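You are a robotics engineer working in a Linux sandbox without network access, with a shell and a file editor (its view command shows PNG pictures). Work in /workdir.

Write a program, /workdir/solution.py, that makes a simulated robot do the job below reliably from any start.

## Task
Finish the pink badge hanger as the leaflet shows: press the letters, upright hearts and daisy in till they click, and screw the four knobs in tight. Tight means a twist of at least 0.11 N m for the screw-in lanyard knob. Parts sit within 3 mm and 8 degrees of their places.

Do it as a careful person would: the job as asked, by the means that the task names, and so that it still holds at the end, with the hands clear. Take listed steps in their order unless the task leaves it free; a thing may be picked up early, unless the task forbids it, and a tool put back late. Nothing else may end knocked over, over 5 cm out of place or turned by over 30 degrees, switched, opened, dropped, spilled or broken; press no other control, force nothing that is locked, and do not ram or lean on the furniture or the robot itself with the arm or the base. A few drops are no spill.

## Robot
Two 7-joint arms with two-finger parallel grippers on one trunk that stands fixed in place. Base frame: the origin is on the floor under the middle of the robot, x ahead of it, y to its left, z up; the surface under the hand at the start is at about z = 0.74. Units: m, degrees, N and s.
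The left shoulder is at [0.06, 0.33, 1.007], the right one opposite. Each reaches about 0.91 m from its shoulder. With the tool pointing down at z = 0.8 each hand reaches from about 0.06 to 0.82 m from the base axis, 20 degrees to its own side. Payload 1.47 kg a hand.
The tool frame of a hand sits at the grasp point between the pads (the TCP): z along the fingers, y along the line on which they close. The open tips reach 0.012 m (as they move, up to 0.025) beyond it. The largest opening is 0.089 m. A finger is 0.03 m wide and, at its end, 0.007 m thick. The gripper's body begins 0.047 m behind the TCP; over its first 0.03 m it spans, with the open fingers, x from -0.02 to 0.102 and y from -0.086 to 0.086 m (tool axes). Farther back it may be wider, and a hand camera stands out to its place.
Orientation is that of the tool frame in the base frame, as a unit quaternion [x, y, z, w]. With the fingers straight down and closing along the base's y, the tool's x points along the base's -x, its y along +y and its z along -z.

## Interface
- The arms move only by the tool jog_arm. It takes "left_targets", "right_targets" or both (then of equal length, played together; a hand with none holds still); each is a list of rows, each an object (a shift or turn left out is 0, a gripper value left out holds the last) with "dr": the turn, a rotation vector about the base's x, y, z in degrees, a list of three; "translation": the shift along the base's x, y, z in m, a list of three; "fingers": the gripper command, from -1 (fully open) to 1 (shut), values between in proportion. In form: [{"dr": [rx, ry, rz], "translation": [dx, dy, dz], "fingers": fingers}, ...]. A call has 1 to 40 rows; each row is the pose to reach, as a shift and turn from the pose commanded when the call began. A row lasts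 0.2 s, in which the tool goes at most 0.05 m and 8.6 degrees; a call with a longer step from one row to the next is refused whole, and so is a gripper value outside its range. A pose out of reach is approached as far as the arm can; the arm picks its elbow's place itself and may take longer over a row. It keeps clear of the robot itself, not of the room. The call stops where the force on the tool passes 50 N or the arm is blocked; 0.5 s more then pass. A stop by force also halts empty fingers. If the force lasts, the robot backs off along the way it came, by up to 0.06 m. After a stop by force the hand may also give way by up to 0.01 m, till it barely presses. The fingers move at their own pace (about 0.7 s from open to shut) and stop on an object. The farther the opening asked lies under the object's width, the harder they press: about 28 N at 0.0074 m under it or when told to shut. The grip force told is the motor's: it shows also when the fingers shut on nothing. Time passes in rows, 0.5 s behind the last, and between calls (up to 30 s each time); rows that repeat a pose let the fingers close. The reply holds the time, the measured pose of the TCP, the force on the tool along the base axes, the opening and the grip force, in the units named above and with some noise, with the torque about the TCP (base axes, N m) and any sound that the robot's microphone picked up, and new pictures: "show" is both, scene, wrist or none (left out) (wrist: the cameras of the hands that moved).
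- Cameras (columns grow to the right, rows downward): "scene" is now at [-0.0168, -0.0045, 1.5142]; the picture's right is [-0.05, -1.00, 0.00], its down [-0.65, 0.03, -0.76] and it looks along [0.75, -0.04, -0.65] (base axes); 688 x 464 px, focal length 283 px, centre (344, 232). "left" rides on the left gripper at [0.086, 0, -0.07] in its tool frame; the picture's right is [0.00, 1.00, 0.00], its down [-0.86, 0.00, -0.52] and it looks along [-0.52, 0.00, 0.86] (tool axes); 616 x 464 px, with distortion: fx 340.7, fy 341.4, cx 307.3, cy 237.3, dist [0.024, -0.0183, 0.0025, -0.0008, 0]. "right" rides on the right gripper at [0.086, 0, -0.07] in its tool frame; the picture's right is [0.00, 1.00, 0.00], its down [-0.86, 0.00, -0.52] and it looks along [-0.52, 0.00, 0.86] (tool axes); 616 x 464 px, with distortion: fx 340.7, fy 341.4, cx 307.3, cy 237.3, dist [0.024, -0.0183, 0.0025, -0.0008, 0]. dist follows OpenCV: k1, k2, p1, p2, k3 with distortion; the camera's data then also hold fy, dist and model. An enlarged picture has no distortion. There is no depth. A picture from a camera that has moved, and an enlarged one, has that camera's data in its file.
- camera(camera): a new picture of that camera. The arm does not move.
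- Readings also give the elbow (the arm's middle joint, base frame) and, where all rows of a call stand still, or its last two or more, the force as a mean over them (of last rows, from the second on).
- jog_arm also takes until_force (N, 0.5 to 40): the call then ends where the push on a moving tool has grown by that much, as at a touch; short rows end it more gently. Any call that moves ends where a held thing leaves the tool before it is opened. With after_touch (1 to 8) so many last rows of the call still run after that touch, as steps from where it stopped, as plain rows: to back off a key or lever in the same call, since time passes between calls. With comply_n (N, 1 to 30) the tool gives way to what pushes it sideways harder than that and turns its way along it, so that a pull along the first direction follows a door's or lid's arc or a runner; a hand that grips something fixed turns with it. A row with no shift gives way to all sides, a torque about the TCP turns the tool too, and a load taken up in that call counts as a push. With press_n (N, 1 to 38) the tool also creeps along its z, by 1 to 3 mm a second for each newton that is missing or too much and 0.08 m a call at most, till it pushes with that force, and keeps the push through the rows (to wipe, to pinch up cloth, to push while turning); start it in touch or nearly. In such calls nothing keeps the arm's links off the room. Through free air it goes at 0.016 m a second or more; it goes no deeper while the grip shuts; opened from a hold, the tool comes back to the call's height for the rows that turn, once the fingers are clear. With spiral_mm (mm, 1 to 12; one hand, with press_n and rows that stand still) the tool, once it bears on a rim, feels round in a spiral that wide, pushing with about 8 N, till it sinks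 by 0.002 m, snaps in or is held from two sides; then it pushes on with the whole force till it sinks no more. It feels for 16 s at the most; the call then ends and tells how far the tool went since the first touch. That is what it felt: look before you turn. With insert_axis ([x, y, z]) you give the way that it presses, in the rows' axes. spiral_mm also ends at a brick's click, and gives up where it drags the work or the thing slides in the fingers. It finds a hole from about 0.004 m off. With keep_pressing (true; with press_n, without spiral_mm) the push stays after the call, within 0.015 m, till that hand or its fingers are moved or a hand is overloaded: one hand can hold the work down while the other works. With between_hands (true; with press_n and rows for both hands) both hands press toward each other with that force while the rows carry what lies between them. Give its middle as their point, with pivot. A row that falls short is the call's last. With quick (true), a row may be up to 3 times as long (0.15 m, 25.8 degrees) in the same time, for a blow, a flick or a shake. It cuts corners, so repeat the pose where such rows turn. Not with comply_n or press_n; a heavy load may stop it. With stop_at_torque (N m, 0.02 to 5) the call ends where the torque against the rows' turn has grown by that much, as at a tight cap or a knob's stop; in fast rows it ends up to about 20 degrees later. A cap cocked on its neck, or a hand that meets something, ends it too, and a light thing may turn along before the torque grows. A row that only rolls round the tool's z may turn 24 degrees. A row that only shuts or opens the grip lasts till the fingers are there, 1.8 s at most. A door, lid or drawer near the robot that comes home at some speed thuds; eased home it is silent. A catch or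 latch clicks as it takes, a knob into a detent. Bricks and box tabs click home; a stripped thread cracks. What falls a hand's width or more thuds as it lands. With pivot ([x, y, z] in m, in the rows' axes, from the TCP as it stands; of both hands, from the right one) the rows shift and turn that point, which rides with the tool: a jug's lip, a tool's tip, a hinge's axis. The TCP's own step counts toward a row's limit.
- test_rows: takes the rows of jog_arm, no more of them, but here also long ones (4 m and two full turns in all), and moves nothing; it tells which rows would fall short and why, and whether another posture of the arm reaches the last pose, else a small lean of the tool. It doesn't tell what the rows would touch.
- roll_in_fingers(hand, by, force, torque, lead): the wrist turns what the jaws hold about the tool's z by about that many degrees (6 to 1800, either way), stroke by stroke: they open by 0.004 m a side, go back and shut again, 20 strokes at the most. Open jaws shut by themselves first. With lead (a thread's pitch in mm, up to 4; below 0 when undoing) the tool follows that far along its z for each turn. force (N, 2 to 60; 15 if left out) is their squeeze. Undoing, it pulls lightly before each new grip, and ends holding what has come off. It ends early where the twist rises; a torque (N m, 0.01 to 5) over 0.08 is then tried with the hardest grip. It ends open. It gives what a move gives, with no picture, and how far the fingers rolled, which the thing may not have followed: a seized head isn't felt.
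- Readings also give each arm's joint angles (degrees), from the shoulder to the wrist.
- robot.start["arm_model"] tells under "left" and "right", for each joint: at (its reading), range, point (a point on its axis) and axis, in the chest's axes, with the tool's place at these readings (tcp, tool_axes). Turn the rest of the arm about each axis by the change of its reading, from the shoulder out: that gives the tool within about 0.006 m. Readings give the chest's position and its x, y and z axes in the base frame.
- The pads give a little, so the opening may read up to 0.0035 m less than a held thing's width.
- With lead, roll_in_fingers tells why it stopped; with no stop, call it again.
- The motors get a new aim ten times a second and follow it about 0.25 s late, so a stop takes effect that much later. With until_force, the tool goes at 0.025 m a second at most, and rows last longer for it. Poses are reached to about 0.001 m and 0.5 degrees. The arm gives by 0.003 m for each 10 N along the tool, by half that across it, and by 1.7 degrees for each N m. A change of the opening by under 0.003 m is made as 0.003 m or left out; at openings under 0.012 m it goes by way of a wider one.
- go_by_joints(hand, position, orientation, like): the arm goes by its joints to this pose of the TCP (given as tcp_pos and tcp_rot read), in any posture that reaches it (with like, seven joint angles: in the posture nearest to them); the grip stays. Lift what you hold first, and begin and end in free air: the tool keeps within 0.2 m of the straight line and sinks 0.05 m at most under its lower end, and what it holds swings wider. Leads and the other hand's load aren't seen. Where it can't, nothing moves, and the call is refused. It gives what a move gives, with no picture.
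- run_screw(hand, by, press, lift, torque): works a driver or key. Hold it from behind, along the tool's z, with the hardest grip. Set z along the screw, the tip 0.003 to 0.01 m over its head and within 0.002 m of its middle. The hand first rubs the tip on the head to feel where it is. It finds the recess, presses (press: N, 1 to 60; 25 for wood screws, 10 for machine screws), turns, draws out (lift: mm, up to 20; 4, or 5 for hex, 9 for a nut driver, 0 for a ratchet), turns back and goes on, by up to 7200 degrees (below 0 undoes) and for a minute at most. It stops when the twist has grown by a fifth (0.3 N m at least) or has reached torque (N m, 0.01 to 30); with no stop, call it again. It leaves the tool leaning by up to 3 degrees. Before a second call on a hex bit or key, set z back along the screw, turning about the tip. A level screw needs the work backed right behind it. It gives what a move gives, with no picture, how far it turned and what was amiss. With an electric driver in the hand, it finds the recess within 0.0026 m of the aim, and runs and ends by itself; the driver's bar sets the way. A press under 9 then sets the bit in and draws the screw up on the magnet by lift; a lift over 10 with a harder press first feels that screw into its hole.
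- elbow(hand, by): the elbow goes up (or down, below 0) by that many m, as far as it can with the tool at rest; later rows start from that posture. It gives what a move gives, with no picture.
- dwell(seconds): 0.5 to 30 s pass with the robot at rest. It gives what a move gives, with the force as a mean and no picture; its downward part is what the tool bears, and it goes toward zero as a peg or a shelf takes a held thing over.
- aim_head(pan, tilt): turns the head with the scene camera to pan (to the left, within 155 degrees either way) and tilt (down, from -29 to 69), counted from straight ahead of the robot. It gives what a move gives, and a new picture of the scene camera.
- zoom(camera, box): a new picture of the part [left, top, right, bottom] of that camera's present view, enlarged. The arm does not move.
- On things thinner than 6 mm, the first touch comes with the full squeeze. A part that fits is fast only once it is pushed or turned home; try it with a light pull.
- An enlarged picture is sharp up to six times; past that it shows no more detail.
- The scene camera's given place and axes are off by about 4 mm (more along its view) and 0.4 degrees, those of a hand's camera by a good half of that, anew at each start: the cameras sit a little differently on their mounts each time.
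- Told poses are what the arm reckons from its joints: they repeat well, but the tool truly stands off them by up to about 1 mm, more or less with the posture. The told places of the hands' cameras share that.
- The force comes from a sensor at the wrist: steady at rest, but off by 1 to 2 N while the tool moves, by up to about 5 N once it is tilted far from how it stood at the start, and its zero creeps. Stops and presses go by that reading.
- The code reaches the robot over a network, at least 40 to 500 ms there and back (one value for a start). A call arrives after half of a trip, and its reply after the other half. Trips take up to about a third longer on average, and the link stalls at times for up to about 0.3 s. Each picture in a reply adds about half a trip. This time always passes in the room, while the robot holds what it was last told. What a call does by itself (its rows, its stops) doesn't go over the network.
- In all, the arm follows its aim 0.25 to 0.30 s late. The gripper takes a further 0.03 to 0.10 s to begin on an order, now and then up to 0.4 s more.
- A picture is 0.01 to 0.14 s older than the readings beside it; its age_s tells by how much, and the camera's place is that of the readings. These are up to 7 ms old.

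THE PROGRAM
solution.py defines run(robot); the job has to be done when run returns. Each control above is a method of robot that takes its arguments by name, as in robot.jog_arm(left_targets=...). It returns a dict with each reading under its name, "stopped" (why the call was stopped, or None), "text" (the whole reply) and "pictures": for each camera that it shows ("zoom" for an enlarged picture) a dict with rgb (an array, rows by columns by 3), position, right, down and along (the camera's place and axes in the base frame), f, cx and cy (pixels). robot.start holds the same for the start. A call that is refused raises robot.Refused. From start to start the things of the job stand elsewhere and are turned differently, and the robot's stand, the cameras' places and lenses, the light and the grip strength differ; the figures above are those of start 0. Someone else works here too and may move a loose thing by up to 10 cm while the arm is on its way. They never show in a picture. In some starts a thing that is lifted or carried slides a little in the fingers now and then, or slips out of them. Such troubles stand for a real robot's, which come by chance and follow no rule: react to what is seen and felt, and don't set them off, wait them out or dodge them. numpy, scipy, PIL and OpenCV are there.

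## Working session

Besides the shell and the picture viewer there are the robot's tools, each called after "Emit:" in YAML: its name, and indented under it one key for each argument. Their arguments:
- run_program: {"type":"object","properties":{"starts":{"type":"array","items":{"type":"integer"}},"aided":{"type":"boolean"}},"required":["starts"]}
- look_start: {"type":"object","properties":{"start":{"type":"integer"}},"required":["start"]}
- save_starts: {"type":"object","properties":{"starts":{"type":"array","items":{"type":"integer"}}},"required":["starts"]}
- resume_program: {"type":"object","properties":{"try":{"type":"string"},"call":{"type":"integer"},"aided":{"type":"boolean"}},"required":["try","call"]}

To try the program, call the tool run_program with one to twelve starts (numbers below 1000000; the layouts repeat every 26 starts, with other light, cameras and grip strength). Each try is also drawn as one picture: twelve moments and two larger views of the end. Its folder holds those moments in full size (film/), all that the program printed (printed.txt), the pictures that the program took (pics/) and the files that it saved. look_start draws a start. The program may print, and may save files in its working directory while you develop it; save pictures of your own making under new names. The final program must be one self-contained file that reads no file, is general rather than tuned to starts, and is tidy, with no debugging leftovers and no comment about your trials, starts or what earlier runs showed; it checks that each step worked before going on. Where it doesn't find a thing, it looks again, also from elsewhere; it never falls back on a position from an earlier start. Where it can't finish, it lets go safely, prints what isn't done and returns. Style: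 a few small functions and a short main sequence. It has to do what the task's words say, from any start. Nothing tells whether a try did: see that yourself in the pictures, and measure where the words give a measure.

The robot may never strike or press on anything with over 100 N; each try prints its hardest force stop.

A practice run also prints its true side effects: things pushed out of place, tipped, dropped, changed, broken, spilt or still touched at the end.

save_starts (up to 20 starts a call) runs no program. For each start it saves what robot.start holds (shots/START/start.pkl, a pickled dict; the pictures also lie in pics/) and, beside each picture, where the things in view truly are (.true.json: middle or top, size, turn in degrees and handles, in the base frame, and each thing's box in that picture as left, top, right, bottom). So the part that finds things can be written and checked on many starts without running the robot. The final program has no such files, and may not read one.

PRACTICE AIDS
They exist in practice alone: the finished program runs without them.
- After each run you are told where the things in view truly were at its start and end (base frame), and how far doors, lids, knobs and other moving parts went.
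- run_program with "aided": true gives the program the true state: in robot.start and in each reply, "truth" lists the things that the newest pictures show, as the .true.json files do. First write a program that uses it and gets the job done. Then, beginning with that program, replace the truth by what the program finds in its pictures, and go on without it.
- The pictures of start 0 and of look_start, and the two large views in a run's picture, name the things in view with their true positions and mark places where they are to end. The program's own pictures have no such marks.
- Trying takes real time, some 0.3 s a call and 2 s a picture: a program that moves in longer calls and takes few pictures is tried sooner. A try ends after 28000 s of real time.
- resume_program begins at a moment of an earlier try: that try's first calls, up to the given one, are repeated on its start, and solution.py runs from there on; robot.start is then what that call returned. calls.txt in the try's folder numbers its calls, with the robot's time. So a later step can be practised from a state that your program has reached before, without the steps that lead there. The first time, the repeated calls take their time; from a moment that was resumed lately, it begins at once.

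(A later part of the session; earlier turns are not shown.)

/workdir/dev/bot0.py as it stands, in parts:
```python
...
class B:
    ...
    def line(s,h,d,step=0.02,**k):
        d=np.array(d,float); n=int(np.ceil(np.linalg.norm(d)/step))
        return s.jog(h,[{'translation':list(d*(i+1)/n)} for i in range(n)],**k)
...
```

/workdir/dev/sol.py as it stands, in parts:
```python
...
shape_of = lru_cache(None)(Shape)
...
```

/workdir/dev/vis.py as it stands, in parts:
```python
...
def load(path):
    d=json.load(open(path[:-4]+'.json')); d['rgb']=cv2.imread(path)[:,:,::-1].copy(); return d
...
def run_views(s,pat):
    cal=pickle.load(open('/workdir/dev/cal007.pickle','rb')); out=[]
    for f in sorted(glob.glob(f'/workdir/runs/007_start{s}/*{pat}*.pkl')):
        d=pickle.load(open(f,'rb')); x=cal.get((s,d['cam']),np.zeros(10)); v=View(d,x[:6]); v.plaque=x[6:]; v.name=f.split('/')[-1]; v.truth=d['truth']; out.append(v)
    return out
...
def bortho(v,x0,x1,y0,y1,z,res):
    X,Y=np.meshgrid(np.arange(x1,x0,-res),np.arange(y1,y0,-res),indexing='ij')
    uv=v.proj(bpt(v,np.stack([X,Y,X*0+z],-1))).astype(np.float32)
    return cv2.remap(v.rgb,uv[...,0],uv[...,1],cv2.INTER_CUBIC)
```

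```bash
cd /workdir && cat dev/kin.py dev/vis.py dev/ba1.py dev/bot0.py dev/ds.py dev/ev1.py dev/show.py; cat solution.py; cat tab.py
```

```text
import numpy as np
from scipy.spatial.transform import Rotation as Rot
SIDE={'left':1.0,'right':-1.0}
LIM=np.radians([[-175,175],[-116,118],[-175,175],[-3,181],[-175,175],[-95,178],[-175,175]])
UP=np.array([0.0525,0,0.293]); FORE=np.array([-0.0775,0,0.3425])
def shoulder(hand): return np.array([0.06,0.33*SIDE[hand],1.007])
def rz(a):
    c,s,o=np.cos(a),np.sin(a),np.zeros_like(a)
    return np.stack([c,-s,o,s,c,o,o,o,o+1],-1).reshape(np.shape(a)+(3,3))
def ry(a):
    c,s,o=np.cos(a),np.sin(a),np.zeros_like(a)
    return np.stack([c,o,s,o,o+1,o,-s,o,c],-1).reshape(np.shape(a)+(3,3))
def fk(hand,q):
    q=np.asarray(q,float); s=-SIDE[hand]
    R3=rz(s*q[...,0])@ry(q[...,1])@rz(s*q[...,2]); E=shoulder(hand)+R3@UP
    R4=R3@ry(q[...,3]); W=E+R4@FORE
    R6=R4@rz(s*q[...,4])@ry(q[...,5]); P=W+R6@np.array([-0.076,0,0.2468])
    return P,R6@rz(s*q[...,6]+np.pi),E,W
def ik(hand,P,R,step=2.0):
    """all postures on a grid of the last joint: q[N,7], ok"""
    s=-SIDE[hand]
    q7=np.radians(np.arange(-174,174.1,step))
    R6=R@rz(-s*q7-np.pi); W=P-R6@np.array([-0.076,0,0.2468])-shoulder(hand)
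    d=np.linalg.norm(W,axis=-1); a,b=np.linalg.norm(UP),np.linalg.norm(FORE)
    c=(d*d-a*a-b*b)/(2*a*b); ok=abs(c)<1
    q4=np.arccos(np.clip(c,-1,1))+np.arctan2(UP[0],UP[2])-np.arctan2(FORE[0],FORE[2])
    w4=FORE+np.swapaxes(ry(q4),-1,-2)@UP
    w6=np.einsum('nji,nj->ni',R6,W)
    out=[]
    r=np.hypot(w6[:,0],w6[:,2]); cc=w4[:,2]/r; ok&=abs(cc)<1
    for sg in (1,-1):
        q6=-np.arctan2(w6[:,0],w6[:,2])+sg*np.arccos(np.clip(cc,-1,1))
        w5=np.einsum('nij,nj->ni',ry(q6),w6)
        q5=np.arctan2(w4[:,1],w4[:,0])-np.arctan2(w5[:,1],w5[:,0])
        R3=R6@ry(-q6)@rz(-q5)@ry(-q4)
        for s2 in (1,-1):
            q2=s2*np.arccos(np.clip(R3[:,2,2],-1,1))
            q1=np.arctan2(s2*R3[:,1,2],s2*R3[:,0,2]); q3=np.arctan2(s2*R3[:,2,1],-s2*R3[:,2,0])
            q=np.stack([s*q1,q2,s*q3,q4,s*q5,q6,q7],-1); q=(q+np.pi)%(2*np.pi)-np.pi
            out.append(q[ok&np.all((q>LIM[:,0])&(q<LIM[:,1]),-1)])
    return np.concatenate(out)
def best(hand,P,R,q0,wall=-0.5):
    q=ik(hand,np.asarray(P,float),R,0.5)
    if not len(q): return None
    _,_,E,W=fk(hand,q)
    cost=0.3*np.sum((q-q0)**2*[1,1,1,1,1,1,0.1],-1)+ (1.3-E[:,2])*10+ 30*np.maximum(0,wall+0.05-E[:,1])+np.sum(np.maximum(0,0.3-np.minimum(q-LIM[:,0],LIM[:,1]-q)),-1)*10
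    return q[np.argmin(cost)]
def toolR(yaw,tilt=0,az=0):
    """fingers down, camera side towards yaw (180 = start); fingers then tilted towards azimuth az"""
    a=np.radians(az)
    return (Rot.from_rotvec(np.radians(tilt)*np.array([np.sin(a),-np.cos(a),0]))*Rot.from_euler('z',yaw-180,degrees=True)*Rot.from_quat([0,1,0,0])).as_matrix()
CAM_P=np.array([0.086,0,-0.07]); CAM_Z=np.array([-0.5176,0,0.8556])
def look_pose(target,R,dist):
    return np.asarray(target)-R@(CAM_P+dist*CAM_Z)
if __name__=='__main__':
    q=np.radians([48.4,-56.4,-47.4,138.2,-38.3,88.4,-162.0]); P,R,E,W=fk('right',q); print(P,E,Rot.from_matrix(R).as_quat())
    Q=ik('right',P,R); print(len(Q),np.abs(fk('right',Q)[0]-P).max(),np.abs(fk('right',Q)[1]-R).max(),np.degrees(Q[np.argmin(np.abs(Q-q).sum(1))]))
    q=np.radians([-35.69, -20.48, 28.66, 122.81, 9.95, 75.53, 168.92]); print(fk('left',q))
import numpy as np, cv2, json, glob
from scipy.spatial.transform import Rotation as Rot
from scipy.optimize import least_squares
np.set_printoptions(precision=4,suppress=True,linewidth=170)
def load(path):
    d=json.load(open(path[:-4]+'.json')); d['rgb']=cv2.imread(path)[:,:,::-1].copy(); return d
class View:
    def __init__(s,d,fix=None,half=0.5):
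        s.rgb=d['rgb']; R=np.array([d['right'],d['down'],d['along']],float).T
        s.R0=Rot.from_matrix(R).as_matrix(); s.p0=np.array(d['position'],float)
        s.f=np.array([d['f'],d.get('fy',d['f'])]); s.c=np.array([d['cx'],d['cy']])-half; s.k=np.array(d.get('dist',np.zeros(5)),float)
        s.fix(np.zeros(6) if fix is None else fix)
    def fix(s,x):
        s.p=s.p0+s.R0@x[:3]; s.R=s.R0@Rot.from_rotvec(x[3:6]).as_matrix(); return s
    def proj(s,P):
        c=(np.asarray(P)-s.p)@s.R; x,y=c[...,0]/c[...,2],c[...,1]/c[...,2]; r=x*x+y*y; k=s.k
        g=1+k[0]*r+k[1]*r*r
        return np.stack([x*g+2*k[2]*x*y+k[3]*(r+2*x*x),y*g+k[2]*(r+2*y*y)+2*k[3]*x*y],-1)*s.f+s.c
    def ray(s,uv):
        uv=np.asarray(uv,float)
        n=cv2.undistortPoints(((uv-s.c)/s.f).reshape(-1,1,2),np.eye(3),s.k).reshape(uv.shape)
        return np.concatenate([n,np.ones(n.shape[:-1]+(1,))],-1)@s.R.T
    def onz(s,uv,z):
        d=s.ray(uv); return s.p+d*((z-s.p[2])/d[...,2])[...,None]
def dots(v,z=0.768,dia=0.005):
    g=v.rgb[...,0].astype(np.float32)
    size=dia*v.f[0]/max(0.05,v.p[2]-z); k=int(size*2.5)|1
    bg=cv2.morphologyEx(cv2.GaussianBlur(g,(0,0),0.7),cv2.MORPH_CLOSE,np.ones((k+2,k+2),np.uint8))
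    d=1-g/np.maximum(bg,1)
    n,lab,st,ce=cv2.connectedComponentsWithStats(((d>0.4)&(bg>90)).astype(np.uint8))
    out=[]
    for i in range(1,n):
        x,y,w,h,a=st[i]
        if a<3 or max(w,h)>2.2*size or a<0.5*w*h or x<3 or y<3 or x+w>g.shape[1]-3 or y+h>g.shape[0]-3: continue
        sl=np.s_[y-2:y+h+2,x-2:x+w+2]; W=np.clip(d[sl]-0.15,0,0.6); yy,xx=np.mgrid[sl]
        out.append([(xx*W).sum()/W.sum(),(yy*W).sum()/W.sum(),a])
    return np.array(out)
def ortho(v,x0,x1,y0,y1,z,res):
    X,Y=np.meshgrid(np.arange(x1,x0,-res),np.arange(y1,y0,-res),indexing='ij')
    uv=v.proj(np.stack([X,Y,X*0+z],-1)).astype(np.float32)
    return cv2.remap(v.rgb,uv[...,0],uv[...,1],cv2.INTER_CUBIC)
import pickle
def run_views(s,pat):
    cal=pickle.load(open('/workdir/dev/cal007.pickle','rb')); out=[]
    for f in sorted(glob.glob(f'/workdir/runs/007_start{s}/*{pat}*.pkl')):
        d=pickle.load(open(f,'rb')); x=cal.get((s,d['cam']),np.zeros(10)); v=View(d,x[:6]); v.plaque=x[6:]; v.name=f.split('/')[-1]; v.truth=d['truth']; out.append(v)
    return out
def bpt(v,P):
    """board frame (origin plaque top centre; z absolute with top=.768) -> world"""
    x=v.plaque; R=Rot.from_euler('z',x[3]).as_matrix(); return np.asarray(P)@R.T+[x[0],x[1],x[2]-0.768]
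def unb(v,P):
    x=v.plaque; R=Rot.from_euler('z',x[3]).as_matrix(); return (np.asarray(P)-[x[0],x[1],x[2]-0.768])@R
def bortho(v,x0,x1,y0,y1,z,res):
    X,Y=np.meshgrid(np.arange(x1,x0,-res),np.arange(y1,y0,-res),indexing='ij')
    uv=v.proj(bpt(v,np.stack([X,Y,X*0+z],-1))).astype(np.float32)
    return cv2.remap(v.rgb,uv[...,0],uv[...,1],cv2.INTER_CUBIC)
from vis import *
import pickle
H0=np.array([(28.5,172),(16.5,140.3),(40.5,140.3),(20.5,87.5),(20.5,65.2),(16.5,39.4),(40.5,39.4),(8.5,-25.5),(48.5,-25.5),(16.5,-64.5),(40.5,-64.5),(8.5,-127.4),(48.5,-127.4),(28.5,-172),(-35.5,140),(-35.5,65),(-35.5,0),(-35.5,-65),(-35.5,-140)])/1000
def rz2(a): return np.array([[np.cos(a),-np.sin(a)],[np.sin(a),np.cos(a)]])
out={};allres=[]
for s in (0,5,8,10,11,13,20,22,25,14,3,1):
    pics=[pickle.load(open(f,'rb')) for f in sorted(glob.glob(f'/workdir/runs/007_start{s}/*.pkl')) if 'cal' in f or 'survey' in f or 'headzoom' in f]
    c=[t for p in pics for t in p['truth'] or [] if 'plaque' in t['name']][0]['centre'][1]
    for h in ('right','left'):
        V=[View(p) for p in pics if p['cam']==h]; obs=[]
        for v in V:
            D=dots(v); P=v.onz(D[:,:2],0.768)[:,:2]-[0.557,c]; dd=P[:,None]-H0[None]; d=np.linalg.norm(dd,axis=-1)
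            m=d.min(0)<0.009
            if m.sum()<3: obs.append((m&False,np.zeros((0,2)))); continue
            sh=np.median(dd[d.argmin(0),np.arange(19)][m],0); d=np.linalg.norm(dd-sh,axis=-1); m=d.min(0)<0.003
            obs.append((m,D[d.argmin(0)[m],:2]))
        def holes(x): return np.c_[H0@rz2(x[9]).T+x[6:8],np.full(19,x[8])]
        def res(x):
            return np.concatenate([(v.fix(x[:6]).proj(holes(x)[m])-uv).ravel() for v,(m,uv) in zip(V,obs)]+[x[:3]/0.003*0.5,x[3:6]/0.004*0.5])
        r=least_squares(res,np.r_[np.zeros(6),0.557,c,0.768,0],x_scale=0.001,loss='soft_l1',f_scale=0.3); x=r.x
        print(s,h,[int(m.sum()) for m,_ in obs],'fix',(x[:3]*1000).round(1),np.degrees(x[3:6]).round(2),'plaque',((x[6:9]-[0.557,c,0.768])*1000).round(2),np.degrees(x[9]).round(2),'rms %.2f'%res(x).std())
        out[s,h]=x
        for v,(m,uv) in zip(V,obs):
            if m.sum()>12:
                e=np.full((19,2),np.nan); e[m]=(v.onz(uv,x[8])-holes(x)[m])[:,:2]; allres.append(e-np.nanmean(e,0))
print(((H0+np.nanmedian(allres,0))*1000).round(2).tolist())
pickle.dump(out,open('cal007.pickle','wb'))
import sys,os,time,json,pickle
from kin import *
np.set_printoptions(precision=4,suppress=True,linewidth=170)
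class B:
    def __init__(s,robot): s.r=robot; s.st=robot.start; s.n=0; s.wall=-0.5
    def q(s,h): return np.radians(s.st[h+'_joint angles'])
    def P(s,h): return np.array(s.st[h+'_tcp_pos'])
    def R(s,h): return Rot.from_quat(s.st[h+'_tcp_rot']).as_matrix()
    def go(s,h,P,R,q=None):
        if q is None: q=best(h,P,R,s.q(h),s.wall)
        if q is None: print('no ik',P); return False
        try: s.st=s.r.go_by_joints(hand=h,position=list(map(float,P)),orientation=list(Rot.from_matrix(R).as_quat()),like=list(np.degrees(q)))
        except s.r.Refused as e: print('refused',e); return False
        if s.st['stopped']: print('STOP',s.st['stopped'])
        return True
    def jog(s,h,rows,**k):
        s.st=s.r.jog_arm(**{h+'_targets':rows},**k); return s.st
    def line(s,h,d,step=0.02,**k):
        d=np.array(d,float); n=int(np.ceil(np.linalg.norm(d)/step))
        return s.jog(h,[{'translation':list(d*(i+1)/n)} for i in range(n)],**k)
    def grip(s,h,f): return s.jog(h,[{'fingers':float(f)}])
    def snap(s,cam,name,box=None):
        r=s.r.camera(camera=cam) if box is None else s.r.zoom(camera=cam,box=[int(b) for b in box])
        p=list(r['pictures'].values())[0]; p['cam']=cam; p['truth']=r.get('truth'); p['st']={k:v for k,v in s.st.items() if k not in('pictures','text','truth','arm_model')}
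        s.n+=1; pickle.dump(p,open(f'{s.n:03d}_{name}.pkl','wb')); return p
import pickle,glob,time,sys
from sol import *
np.set_printoptions(precision=3,suppress=True,linewidth=170)
CAL=pickle.load(open('/workdir/dev/cal007.pickle','rb'))
S007=(0,5,8,10,11,13,20,22,25,14,3,1)
def mount_of(x): return pose(Rotation.from_rotvec(x[3:6]).as_matrix(),x[:3])
def kind_of(name):
    k=name.split()[-1]; return k.upper() if len(k)==1 else k
def dataset(starts=S007):
    for s in starts:
        parts=pickle.load(open(f'/workdir/runs/007_start{s}/parts.pickle','rb'))
        for i,t in enumerate(parts):
            D=[pickle.load(open(f,'rb')) for f in sorted(glob.glob(f'/workdir/runs/007_start{s}/*part{i:02d}*.pkl'))]
            yield s,i,t,[View(d,mount_of(CAL[s,d['cam']])) for d in D]
def bbox_centre(shape,T): return apply(T,((shape.points.min(0)+shape.points.max(0))/2)[None])[0]
def tilt(T): return np.degrees(np.arccos(np.clip(T[2,2],-1,1)))
def draw(view,items,crop=None):
    im=np.ascontiguousarray((255*(view.rgb/255.)**0.7).astype(np.uint8)[:,:,::-1])
    for kind,T in items:
        e=Edges(shape_of(kind),T,view)
        for p,o in zip(view.project(apply(T,e.shape.points[e.i])),e.outer): cv2.circle(im,tuple(np.int32(p*8)),12 if view.scale(T[:3,3])>2500 else 4,(0,255,0) if o else (255,255,0),-1,cv2.LINE_AA,3)
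    return im
from ds import *
from mos import mosaic
nv=int(sys.argv[1]); starts=[int(a) for a in sys.argv[2:]] or S007
rng=np.random.default_rng(0); bad=[];lab=[];out={};t0=time.time();n=0;errs=[]
for s,i,t,V in dataset(starts):
    k=kind_of(t['name']); kinds=LETTERS if k in LETTERS else (k,)
    p=np.array(t['centre'])+rng.normal(0,0.003,3)+[0,0,0.003]
    r=recognise(kinds,V[:nv],p); m,sh,kk,T=r[0]; n+=1
    e=(bbox_centre(shape_of(kk),T)-t['centre'])*1000; dt=tilt(T)-t['tilt']
    alt=[x[0] for x in r if x[2]!=kk or turn_between(shape_of(kk),x[3],T)>0.2]
    out[s,i]=(kk,T); gap=m-(alt[0] if alt else 0); errs.append(np.r_[e,dt,sh])
    if kk!=k or norm(e)>3.5 or abs(dt)>3 or sh<0.6 or gap<8:
        print(s,i,k,kk,'err',e.round(1),'tilt',t['tilt'],round(tilt(T),1),'merit %.0f share %.2f gap %.0f'%(m,sh,gap))
        for v in V: bad.append(draw(v,[(kk,T)])); lab.append(f'{s} {i} {k}')
errs=np.array(errs); print(n,(time.time()-t0)/n,'s each; median',np.median(errs,0),'mad',np.median(abs(errs-np.median(errs,0)),0))
if bad: mosaic(bad[:24],'/workdir/v/m.png',6,256,lab)
pickle.dump(out,open(f'/workdir/dev/fit{nv}.pickle','wb'))
import sys,glob,pickle
from mos import mosaic
cols,w=int(sys.argv[1]),int(sys.argv[2]); F=sys.argv[3:]
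mosaic([pickle.load(open(f,'rb'))['rgb'][:,:,::-1] for f in F],'/workdir/v/m.png',cols,w,[f.split('start')[-1][:-4] for f in F])
import sys; sys.path.insert(0,'/workdir/dev')
from bot0 import *
from vis import View
PTS=np.array([[x,y,z] for x,y,z in [(.015,.05,.02),(-.015,.05,.02),(.015,-.05,.02),(-.015,-.05,.02),(.11,0,-.08),(.1,0,-.06),(-.06,0,-.08),(0,.09,-.06),(0,-.09,-.06),(.04,0,-.28),(-.04,0,-.28),(0,.04,-.28),(0,-.04,-.28)]])
def views(b,h,p,c,dist):
    out=[]
    for yaw in range(0,360,30):
        for tilt,azs in ((0,[0]),(18,range(0,360,45)),(33,range(0,360,45)),(48,range(0,360,45))):
            for az in azs:
                R=toolR(yaw,tilt,az); P=look_pose(p,R,dist); d=R@CAM_Z
                if d[2]>-0.72: continue
                G=P+PTS@R.T
                if G[:,2].min()<0.825 or (G[:,0]-0.796-(G[:,2]-0.74)*0.567).max()>-0.04 or G[:,1].min()<c-0.56 or G[:,1].max()>c+0.62: continue
                q=ik(h,P,R,4.0)
                if not len(q): continue
                _,_,E,W=fk(h,q)
                q=q[(E[:,1]>c-0.45)&(E[:,2]>1.15)&(q[:,5]>0)&(abs(q[:,4])<1.6)&(abs(q[:,2])<1.7)&(abs(q[:,0])<1.7)&(q[:,3]<2.8)&(abs(q[:,6])<2.9)]
                if len(q): out.append((P,R,d,q))
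    return out
def pick(b,h,V,f):
    q0=b.q(h); best=None
    for P,R,d,q in V:
        co=np.sum((q-q0)**2*[1,1,1,1,1,1,.3],-1)*0.15+(1.3-fk(h,q)[2][:,2])*5+f(d); i=co.argmin()
        if best is None or co[i]<best[0]: best=(co[i],P,R,d,q[i])
    return best[1:]
def run(robot):
    b=B(robot); t0=time.time()
    tr=robot.start['truth']
    c=[t for t in tr if 'plaque' in t['name']][0]['centre'][1]; b.wall=c-0.42
    park={'left':([0.33,0.42,1.0],toolR(90)),'right':([0.33,c-0.33,1.0],toolR(-90))}
    b.go('left',*park['left']); b.go('right',*park['right'])
    tr=b.snap('scene','head')['truth']; v=View(b.snap('scene','head'))
    for y0,y1 in ((c-0.52,c),(c,c+0.52)):
        uv=v.proj([[x,y,0.75] for x in (0.32,0.84) for y in (y0,y1)]); b.snap('scene','headzoom',np.r_[np.maximum(uv.min(0),0),np.minimum(uv.max(0),[688,464])])
    parts=[t for t in tr if any(k in t['name'] for k in ('pegged','wooden','knob'))]
    print(len(parts))
    for h,s in (('right',-1),('left',1)):
        y=c+(0.0 if h=='right' else 0.1)
        for want in ([0.5,0,-1],[0,-s*0.6,-1],[-0.3,0,-1]):
            w=np.array(want)/np.linalg.norm(want)
            P,R,d,q=pick(b,h,views(b,h,[0.57,y,0.768],c,0.3),lambda d:-15*d@w); b.go(h,P,R,q); b.snap(h,'cal')
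        for x,yy in ((0.68,c+s*0.32),(0.48,c+s*0.32)):
            P,R,d,q=pick(b,h,views(b,h,[x,yy,0.75],c,0.33),lambda d:15*d[2]); b.go(h,P,R,q); b.snap(h,'survey')
        for t in sorted(parts,key=lambda t:t['centre'][0]):
            p=np.array(t['centre'])
            if (p[1]>max(c+0.03,-0.05))!=(h=='left'): continue
            V=views(b,h,p,c,0.22); d0=None
            if not V: print('no view',t); continue
            for k in range(2):
                P,R,d,q=pick(b,h,V,(lambda d:20*d[2]) if k==0 else (lambda d:10*abs(d@d0-0.77))); d0=d
                if not b.go(h,P,R,q): continue
                pic=b.snap(h,'part%02d_%s'%(parts.index(t),t['name'].split()[-1]),[307-85,237-64,307+85,237+64])
        b.go(h,*park[h])
    pickle.dump(parts,open('parts.pickle','wb'))
    print('real',time.time()-t0,'cpu',time.process_time(),b.st['text'][-200:])
import json,glob,sys,pickle
for s in map(int,sys.argv[1:]):
    seen={}
    for c in ('scene','left','right'):
        for t in json.load(open(f'shots/{s}/pics/000_{c}.true.json'))['things']:
            seen[(t['name'],tuple(t['centre']))]=t
    st=pickle.load(open(f'shots/{s}/start.pkl','rb'))
    print('== start',s,len(seen), st['left_tcp_pos'],st['right_tcp_pos'],st['chest position'],st['head pan, tilt'])
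    for k in sorted(seen):
        t=seen[k]
        print('  %-26s'%t['name'],t['centre'],'yaw',t.get('yaw'),'tilt',t.get('tilt'),t['foot_top_z'], t['size'] if s==0 or 'board' in t['name'] or 'plaque' in t['name'] else '')
```

View /workdir/start0/pics/000_scene.png

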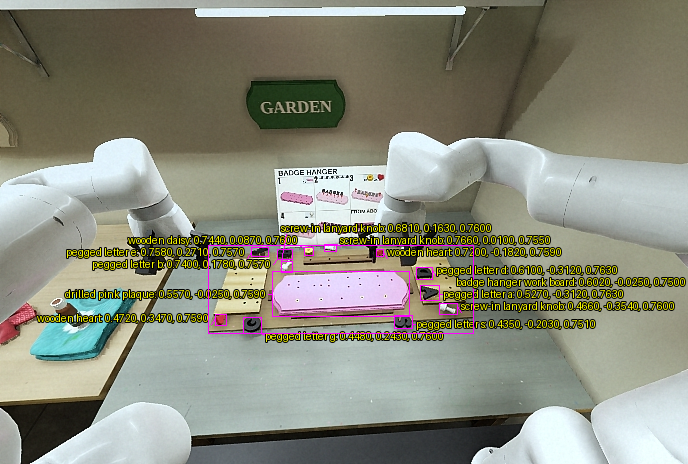

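View /workdir/v/m.png

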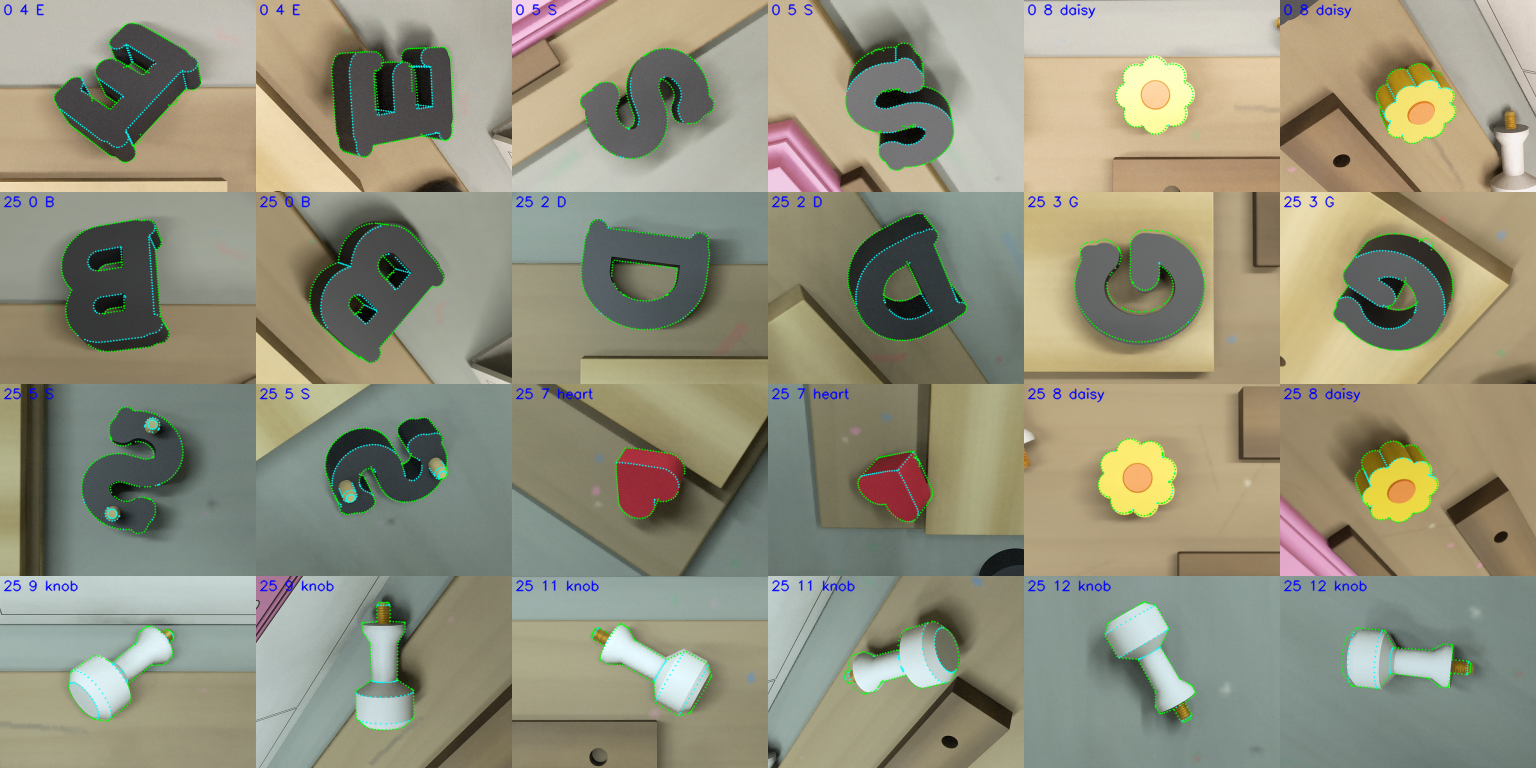

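```bash
cd /workdir/dev && cat > t.py <<'E'
from sol import *
im=np.full((560,1500,3),255,np.uint8)
for j,k in enumerate(['S','B','A','D','G','E','heart']):
    sh=shape_of(k); 
    o=np.array([220,280]) if j==0 else np.array([560+((j-1)%3)*330,140+((j-1)//3)*280]); sc=9000 if j==0 else 4500
    for r in sh.rings:
        cv2.polylines(im,[np.int32((o+np.c_[-r[:,1],-r[:,0]]*sc)*16)],True,(0,0,0),1,cv2.LINE_AA,4)
        if j==0: cv2.polylines(im,[np.int32((o-np.c_[-r[:,1],-r[:,0]]*sc)*16)],True,(0,0,255),1,cv2.LINE_AA,4)
    for p in sh.pegs: cv2.circle(im,tuple(np.int32(o+np.array([-p[1],-p[0]])*sc)),int(.003*sc),(255,0,0),1)
    print(k,(sh.points.min(0)*1000).round(1),(sh.points.max(0)*1000).round(1),len(sh.surface),len(sh.points))
cv2.imwrite('/workdir/v/m.png',im)
E
python t.py; ls ../runs ../runs/00[1-6]*| head -80
```

```text
S [-25.7 -17.7  -8.7] [25.7 17.7 13.6] 570 1416
B [-25.8 -32.1  -8.7] [25.8  8.8 13.6] 528 1260
A [-17.2 -24.7  -8.7] [34.2 24.7 13.6] 368 1014
D [-25.7 -33.6  -8.7] [25.7  8.8 13.6] 506 1220
G [-25.7 -21.6  -8.7] [25.7 22.9 13.6] 640 1466
E [-25.8 -30.9  -8.7] [25.8  9.5 13.6] 494 1366
heart [-13.2 -14.8  -8.7] [13.  14.8 13.6] 202 518
../runs:
002_start1
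004_start0
005_start0
005_start7
006_start7
007_start0
007_start1
007_start10
007_start11
007_start13
007_start14
007_start20
007_start22
007_start25
007_start3
007_start5
007_start8

../runs/002_start1:
pics

../runs/004_start0:
calls.txt
film
film.png
pics
printed.txt
solution.py

../runs/005_start0:
calls.txt
film
film.png
pics
printed.txt
solution.py

../runs/005_start7:
calls.txt
film
film.png
pics
printed.txt
solution.py

../runs/006_start7:
001_cal.pkl
002_cal.pkl
003_cal.pkl
004_side.pkl
005_side.pkl
006_side.pkl
007_front.pkl
008_own.pkl
009_front.pkl
010_own.pkl
011_front.pkl
012_own.pkl
013_front.pkl
014_own.pkl
015_front.pkl
016_own.pkl
calls.txt
film
film.png
pics
printed.txt
solution.py
```

View /workdir/v/m.png

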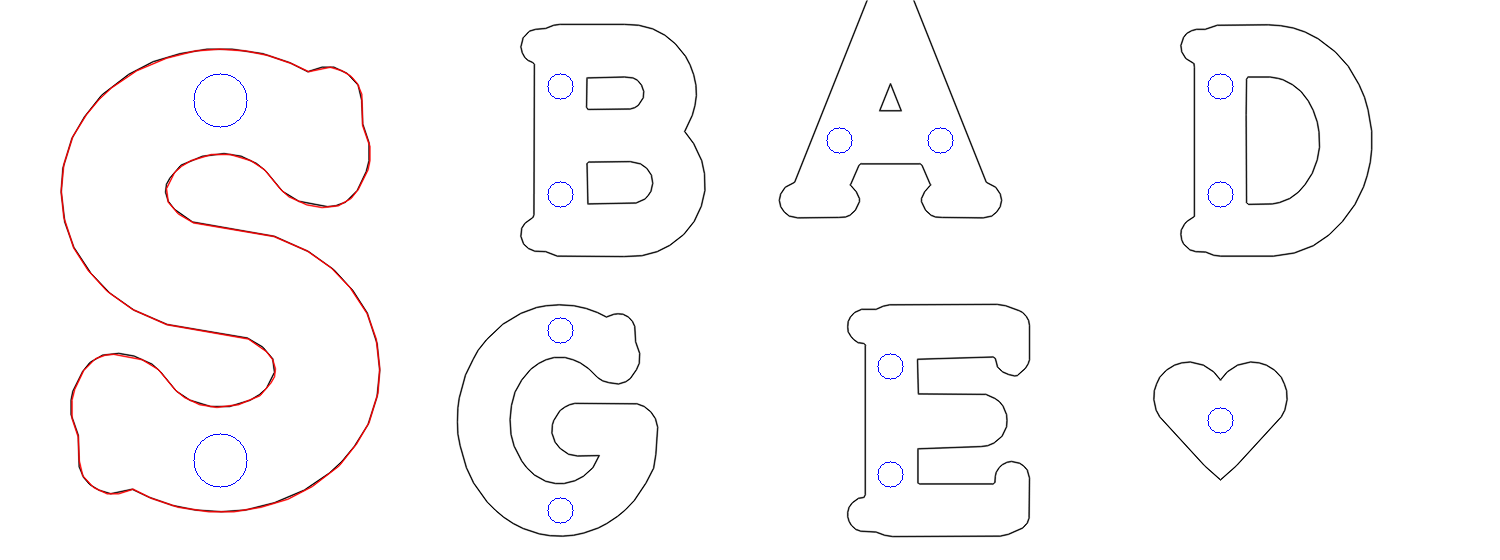

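```bash
cd /workdir
cd dev && cat > t.py <<'E'
from vis import *
import pickle
print({str(pickle.load(open(f'/workdir/shots/{s}/start.pkl','rb'))['chest position']) for s in range(26)})
print({str(np.round(pickle.load(open(f'/workdir/shots/{s}/start.pkl','rb'))['arm_model']['right']['joints'][0]['point'],3)) if 'joints' in pickle.load(open(f'/workdir/shots/{s}/start.pkl','rb'))['arm_model']['right'] else 0 for s in range(26)})
V=run_views(0,'cal'); ims=[]
for v in (V[1],V[3]):
    im=bortho(v,-0.125,0.215,-0.26,0.26,0.760,0.0007)[:,:,::-1].copy()
    for x in range(-100,201,50): cv2.putText(im,str(x),(0,int((215-x)/.7)),0,.4,(0,0,255)); cv2.line(im,(0,int((215-x)/.7)),(742,int((215-x)/.7)),(0,0,255),1)
    for y in range(-250,251,50): cv2.putText(im,str(y),(int((260-y)/.7),10),0,.4,(0,0,255)); cv2.line(im,(int((260-y)/.7),0),(int((260-y)/.7),490),(0,0,255),1)
    ims.append(im)
top=np.hstack(ims)
own=np.hstack([cv2.resize(pickle.load(open(f'/workdir/runs/006_start7/{n}_own.pkl','rb'))['rgb'][:,:,::-1],(top.shape[1]//3,373)) for n in ('008','012','016')])
cv2.imwrite('/workdir/v/m.png',np.vstack([top[:,:own.shape[1]],own]))
E
python t.py
```

```text
{'[-0.0001, 0.0, 1.0071]', '[-0.0, -0.0001, 1.0071]', '[-0.0001, -0.0001, 1.007]', '[-0.0001, -0.0002, 1.007]', '[-0.0, -0.0001, 1.0072]', '[0.0, -0.0001, 1.007]', '[-0.0001, -0.0001, 1.0069]', '[0.0002, 0.0001, 1.007]', '[0.0, 0.0001, 1.0071]', '[-0.0001, 0.0001, 1.007]', '[0.0, -0.0002, 1.007]', '[-0.0002, 0.0001, 1.0071]', '[0.0001, 0.0, 1.007]', '[0.0001, -0.0, 1.0069]', '[0.0001, -0.0002, 1.0069]', '[0.0, -0.0001, 1.0071]', '[0.0001, -0.0001, 1.007]', '[0.0002, 0.0002, 1.0071]', '[0.0001, 0.0002, 1.0071]', '[-0.0, -0.0001, 1.007]', '[-0.0001, -0.0, 1.0071]', '[0.0001, 0.0, 1.0069]'}
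{0}
```

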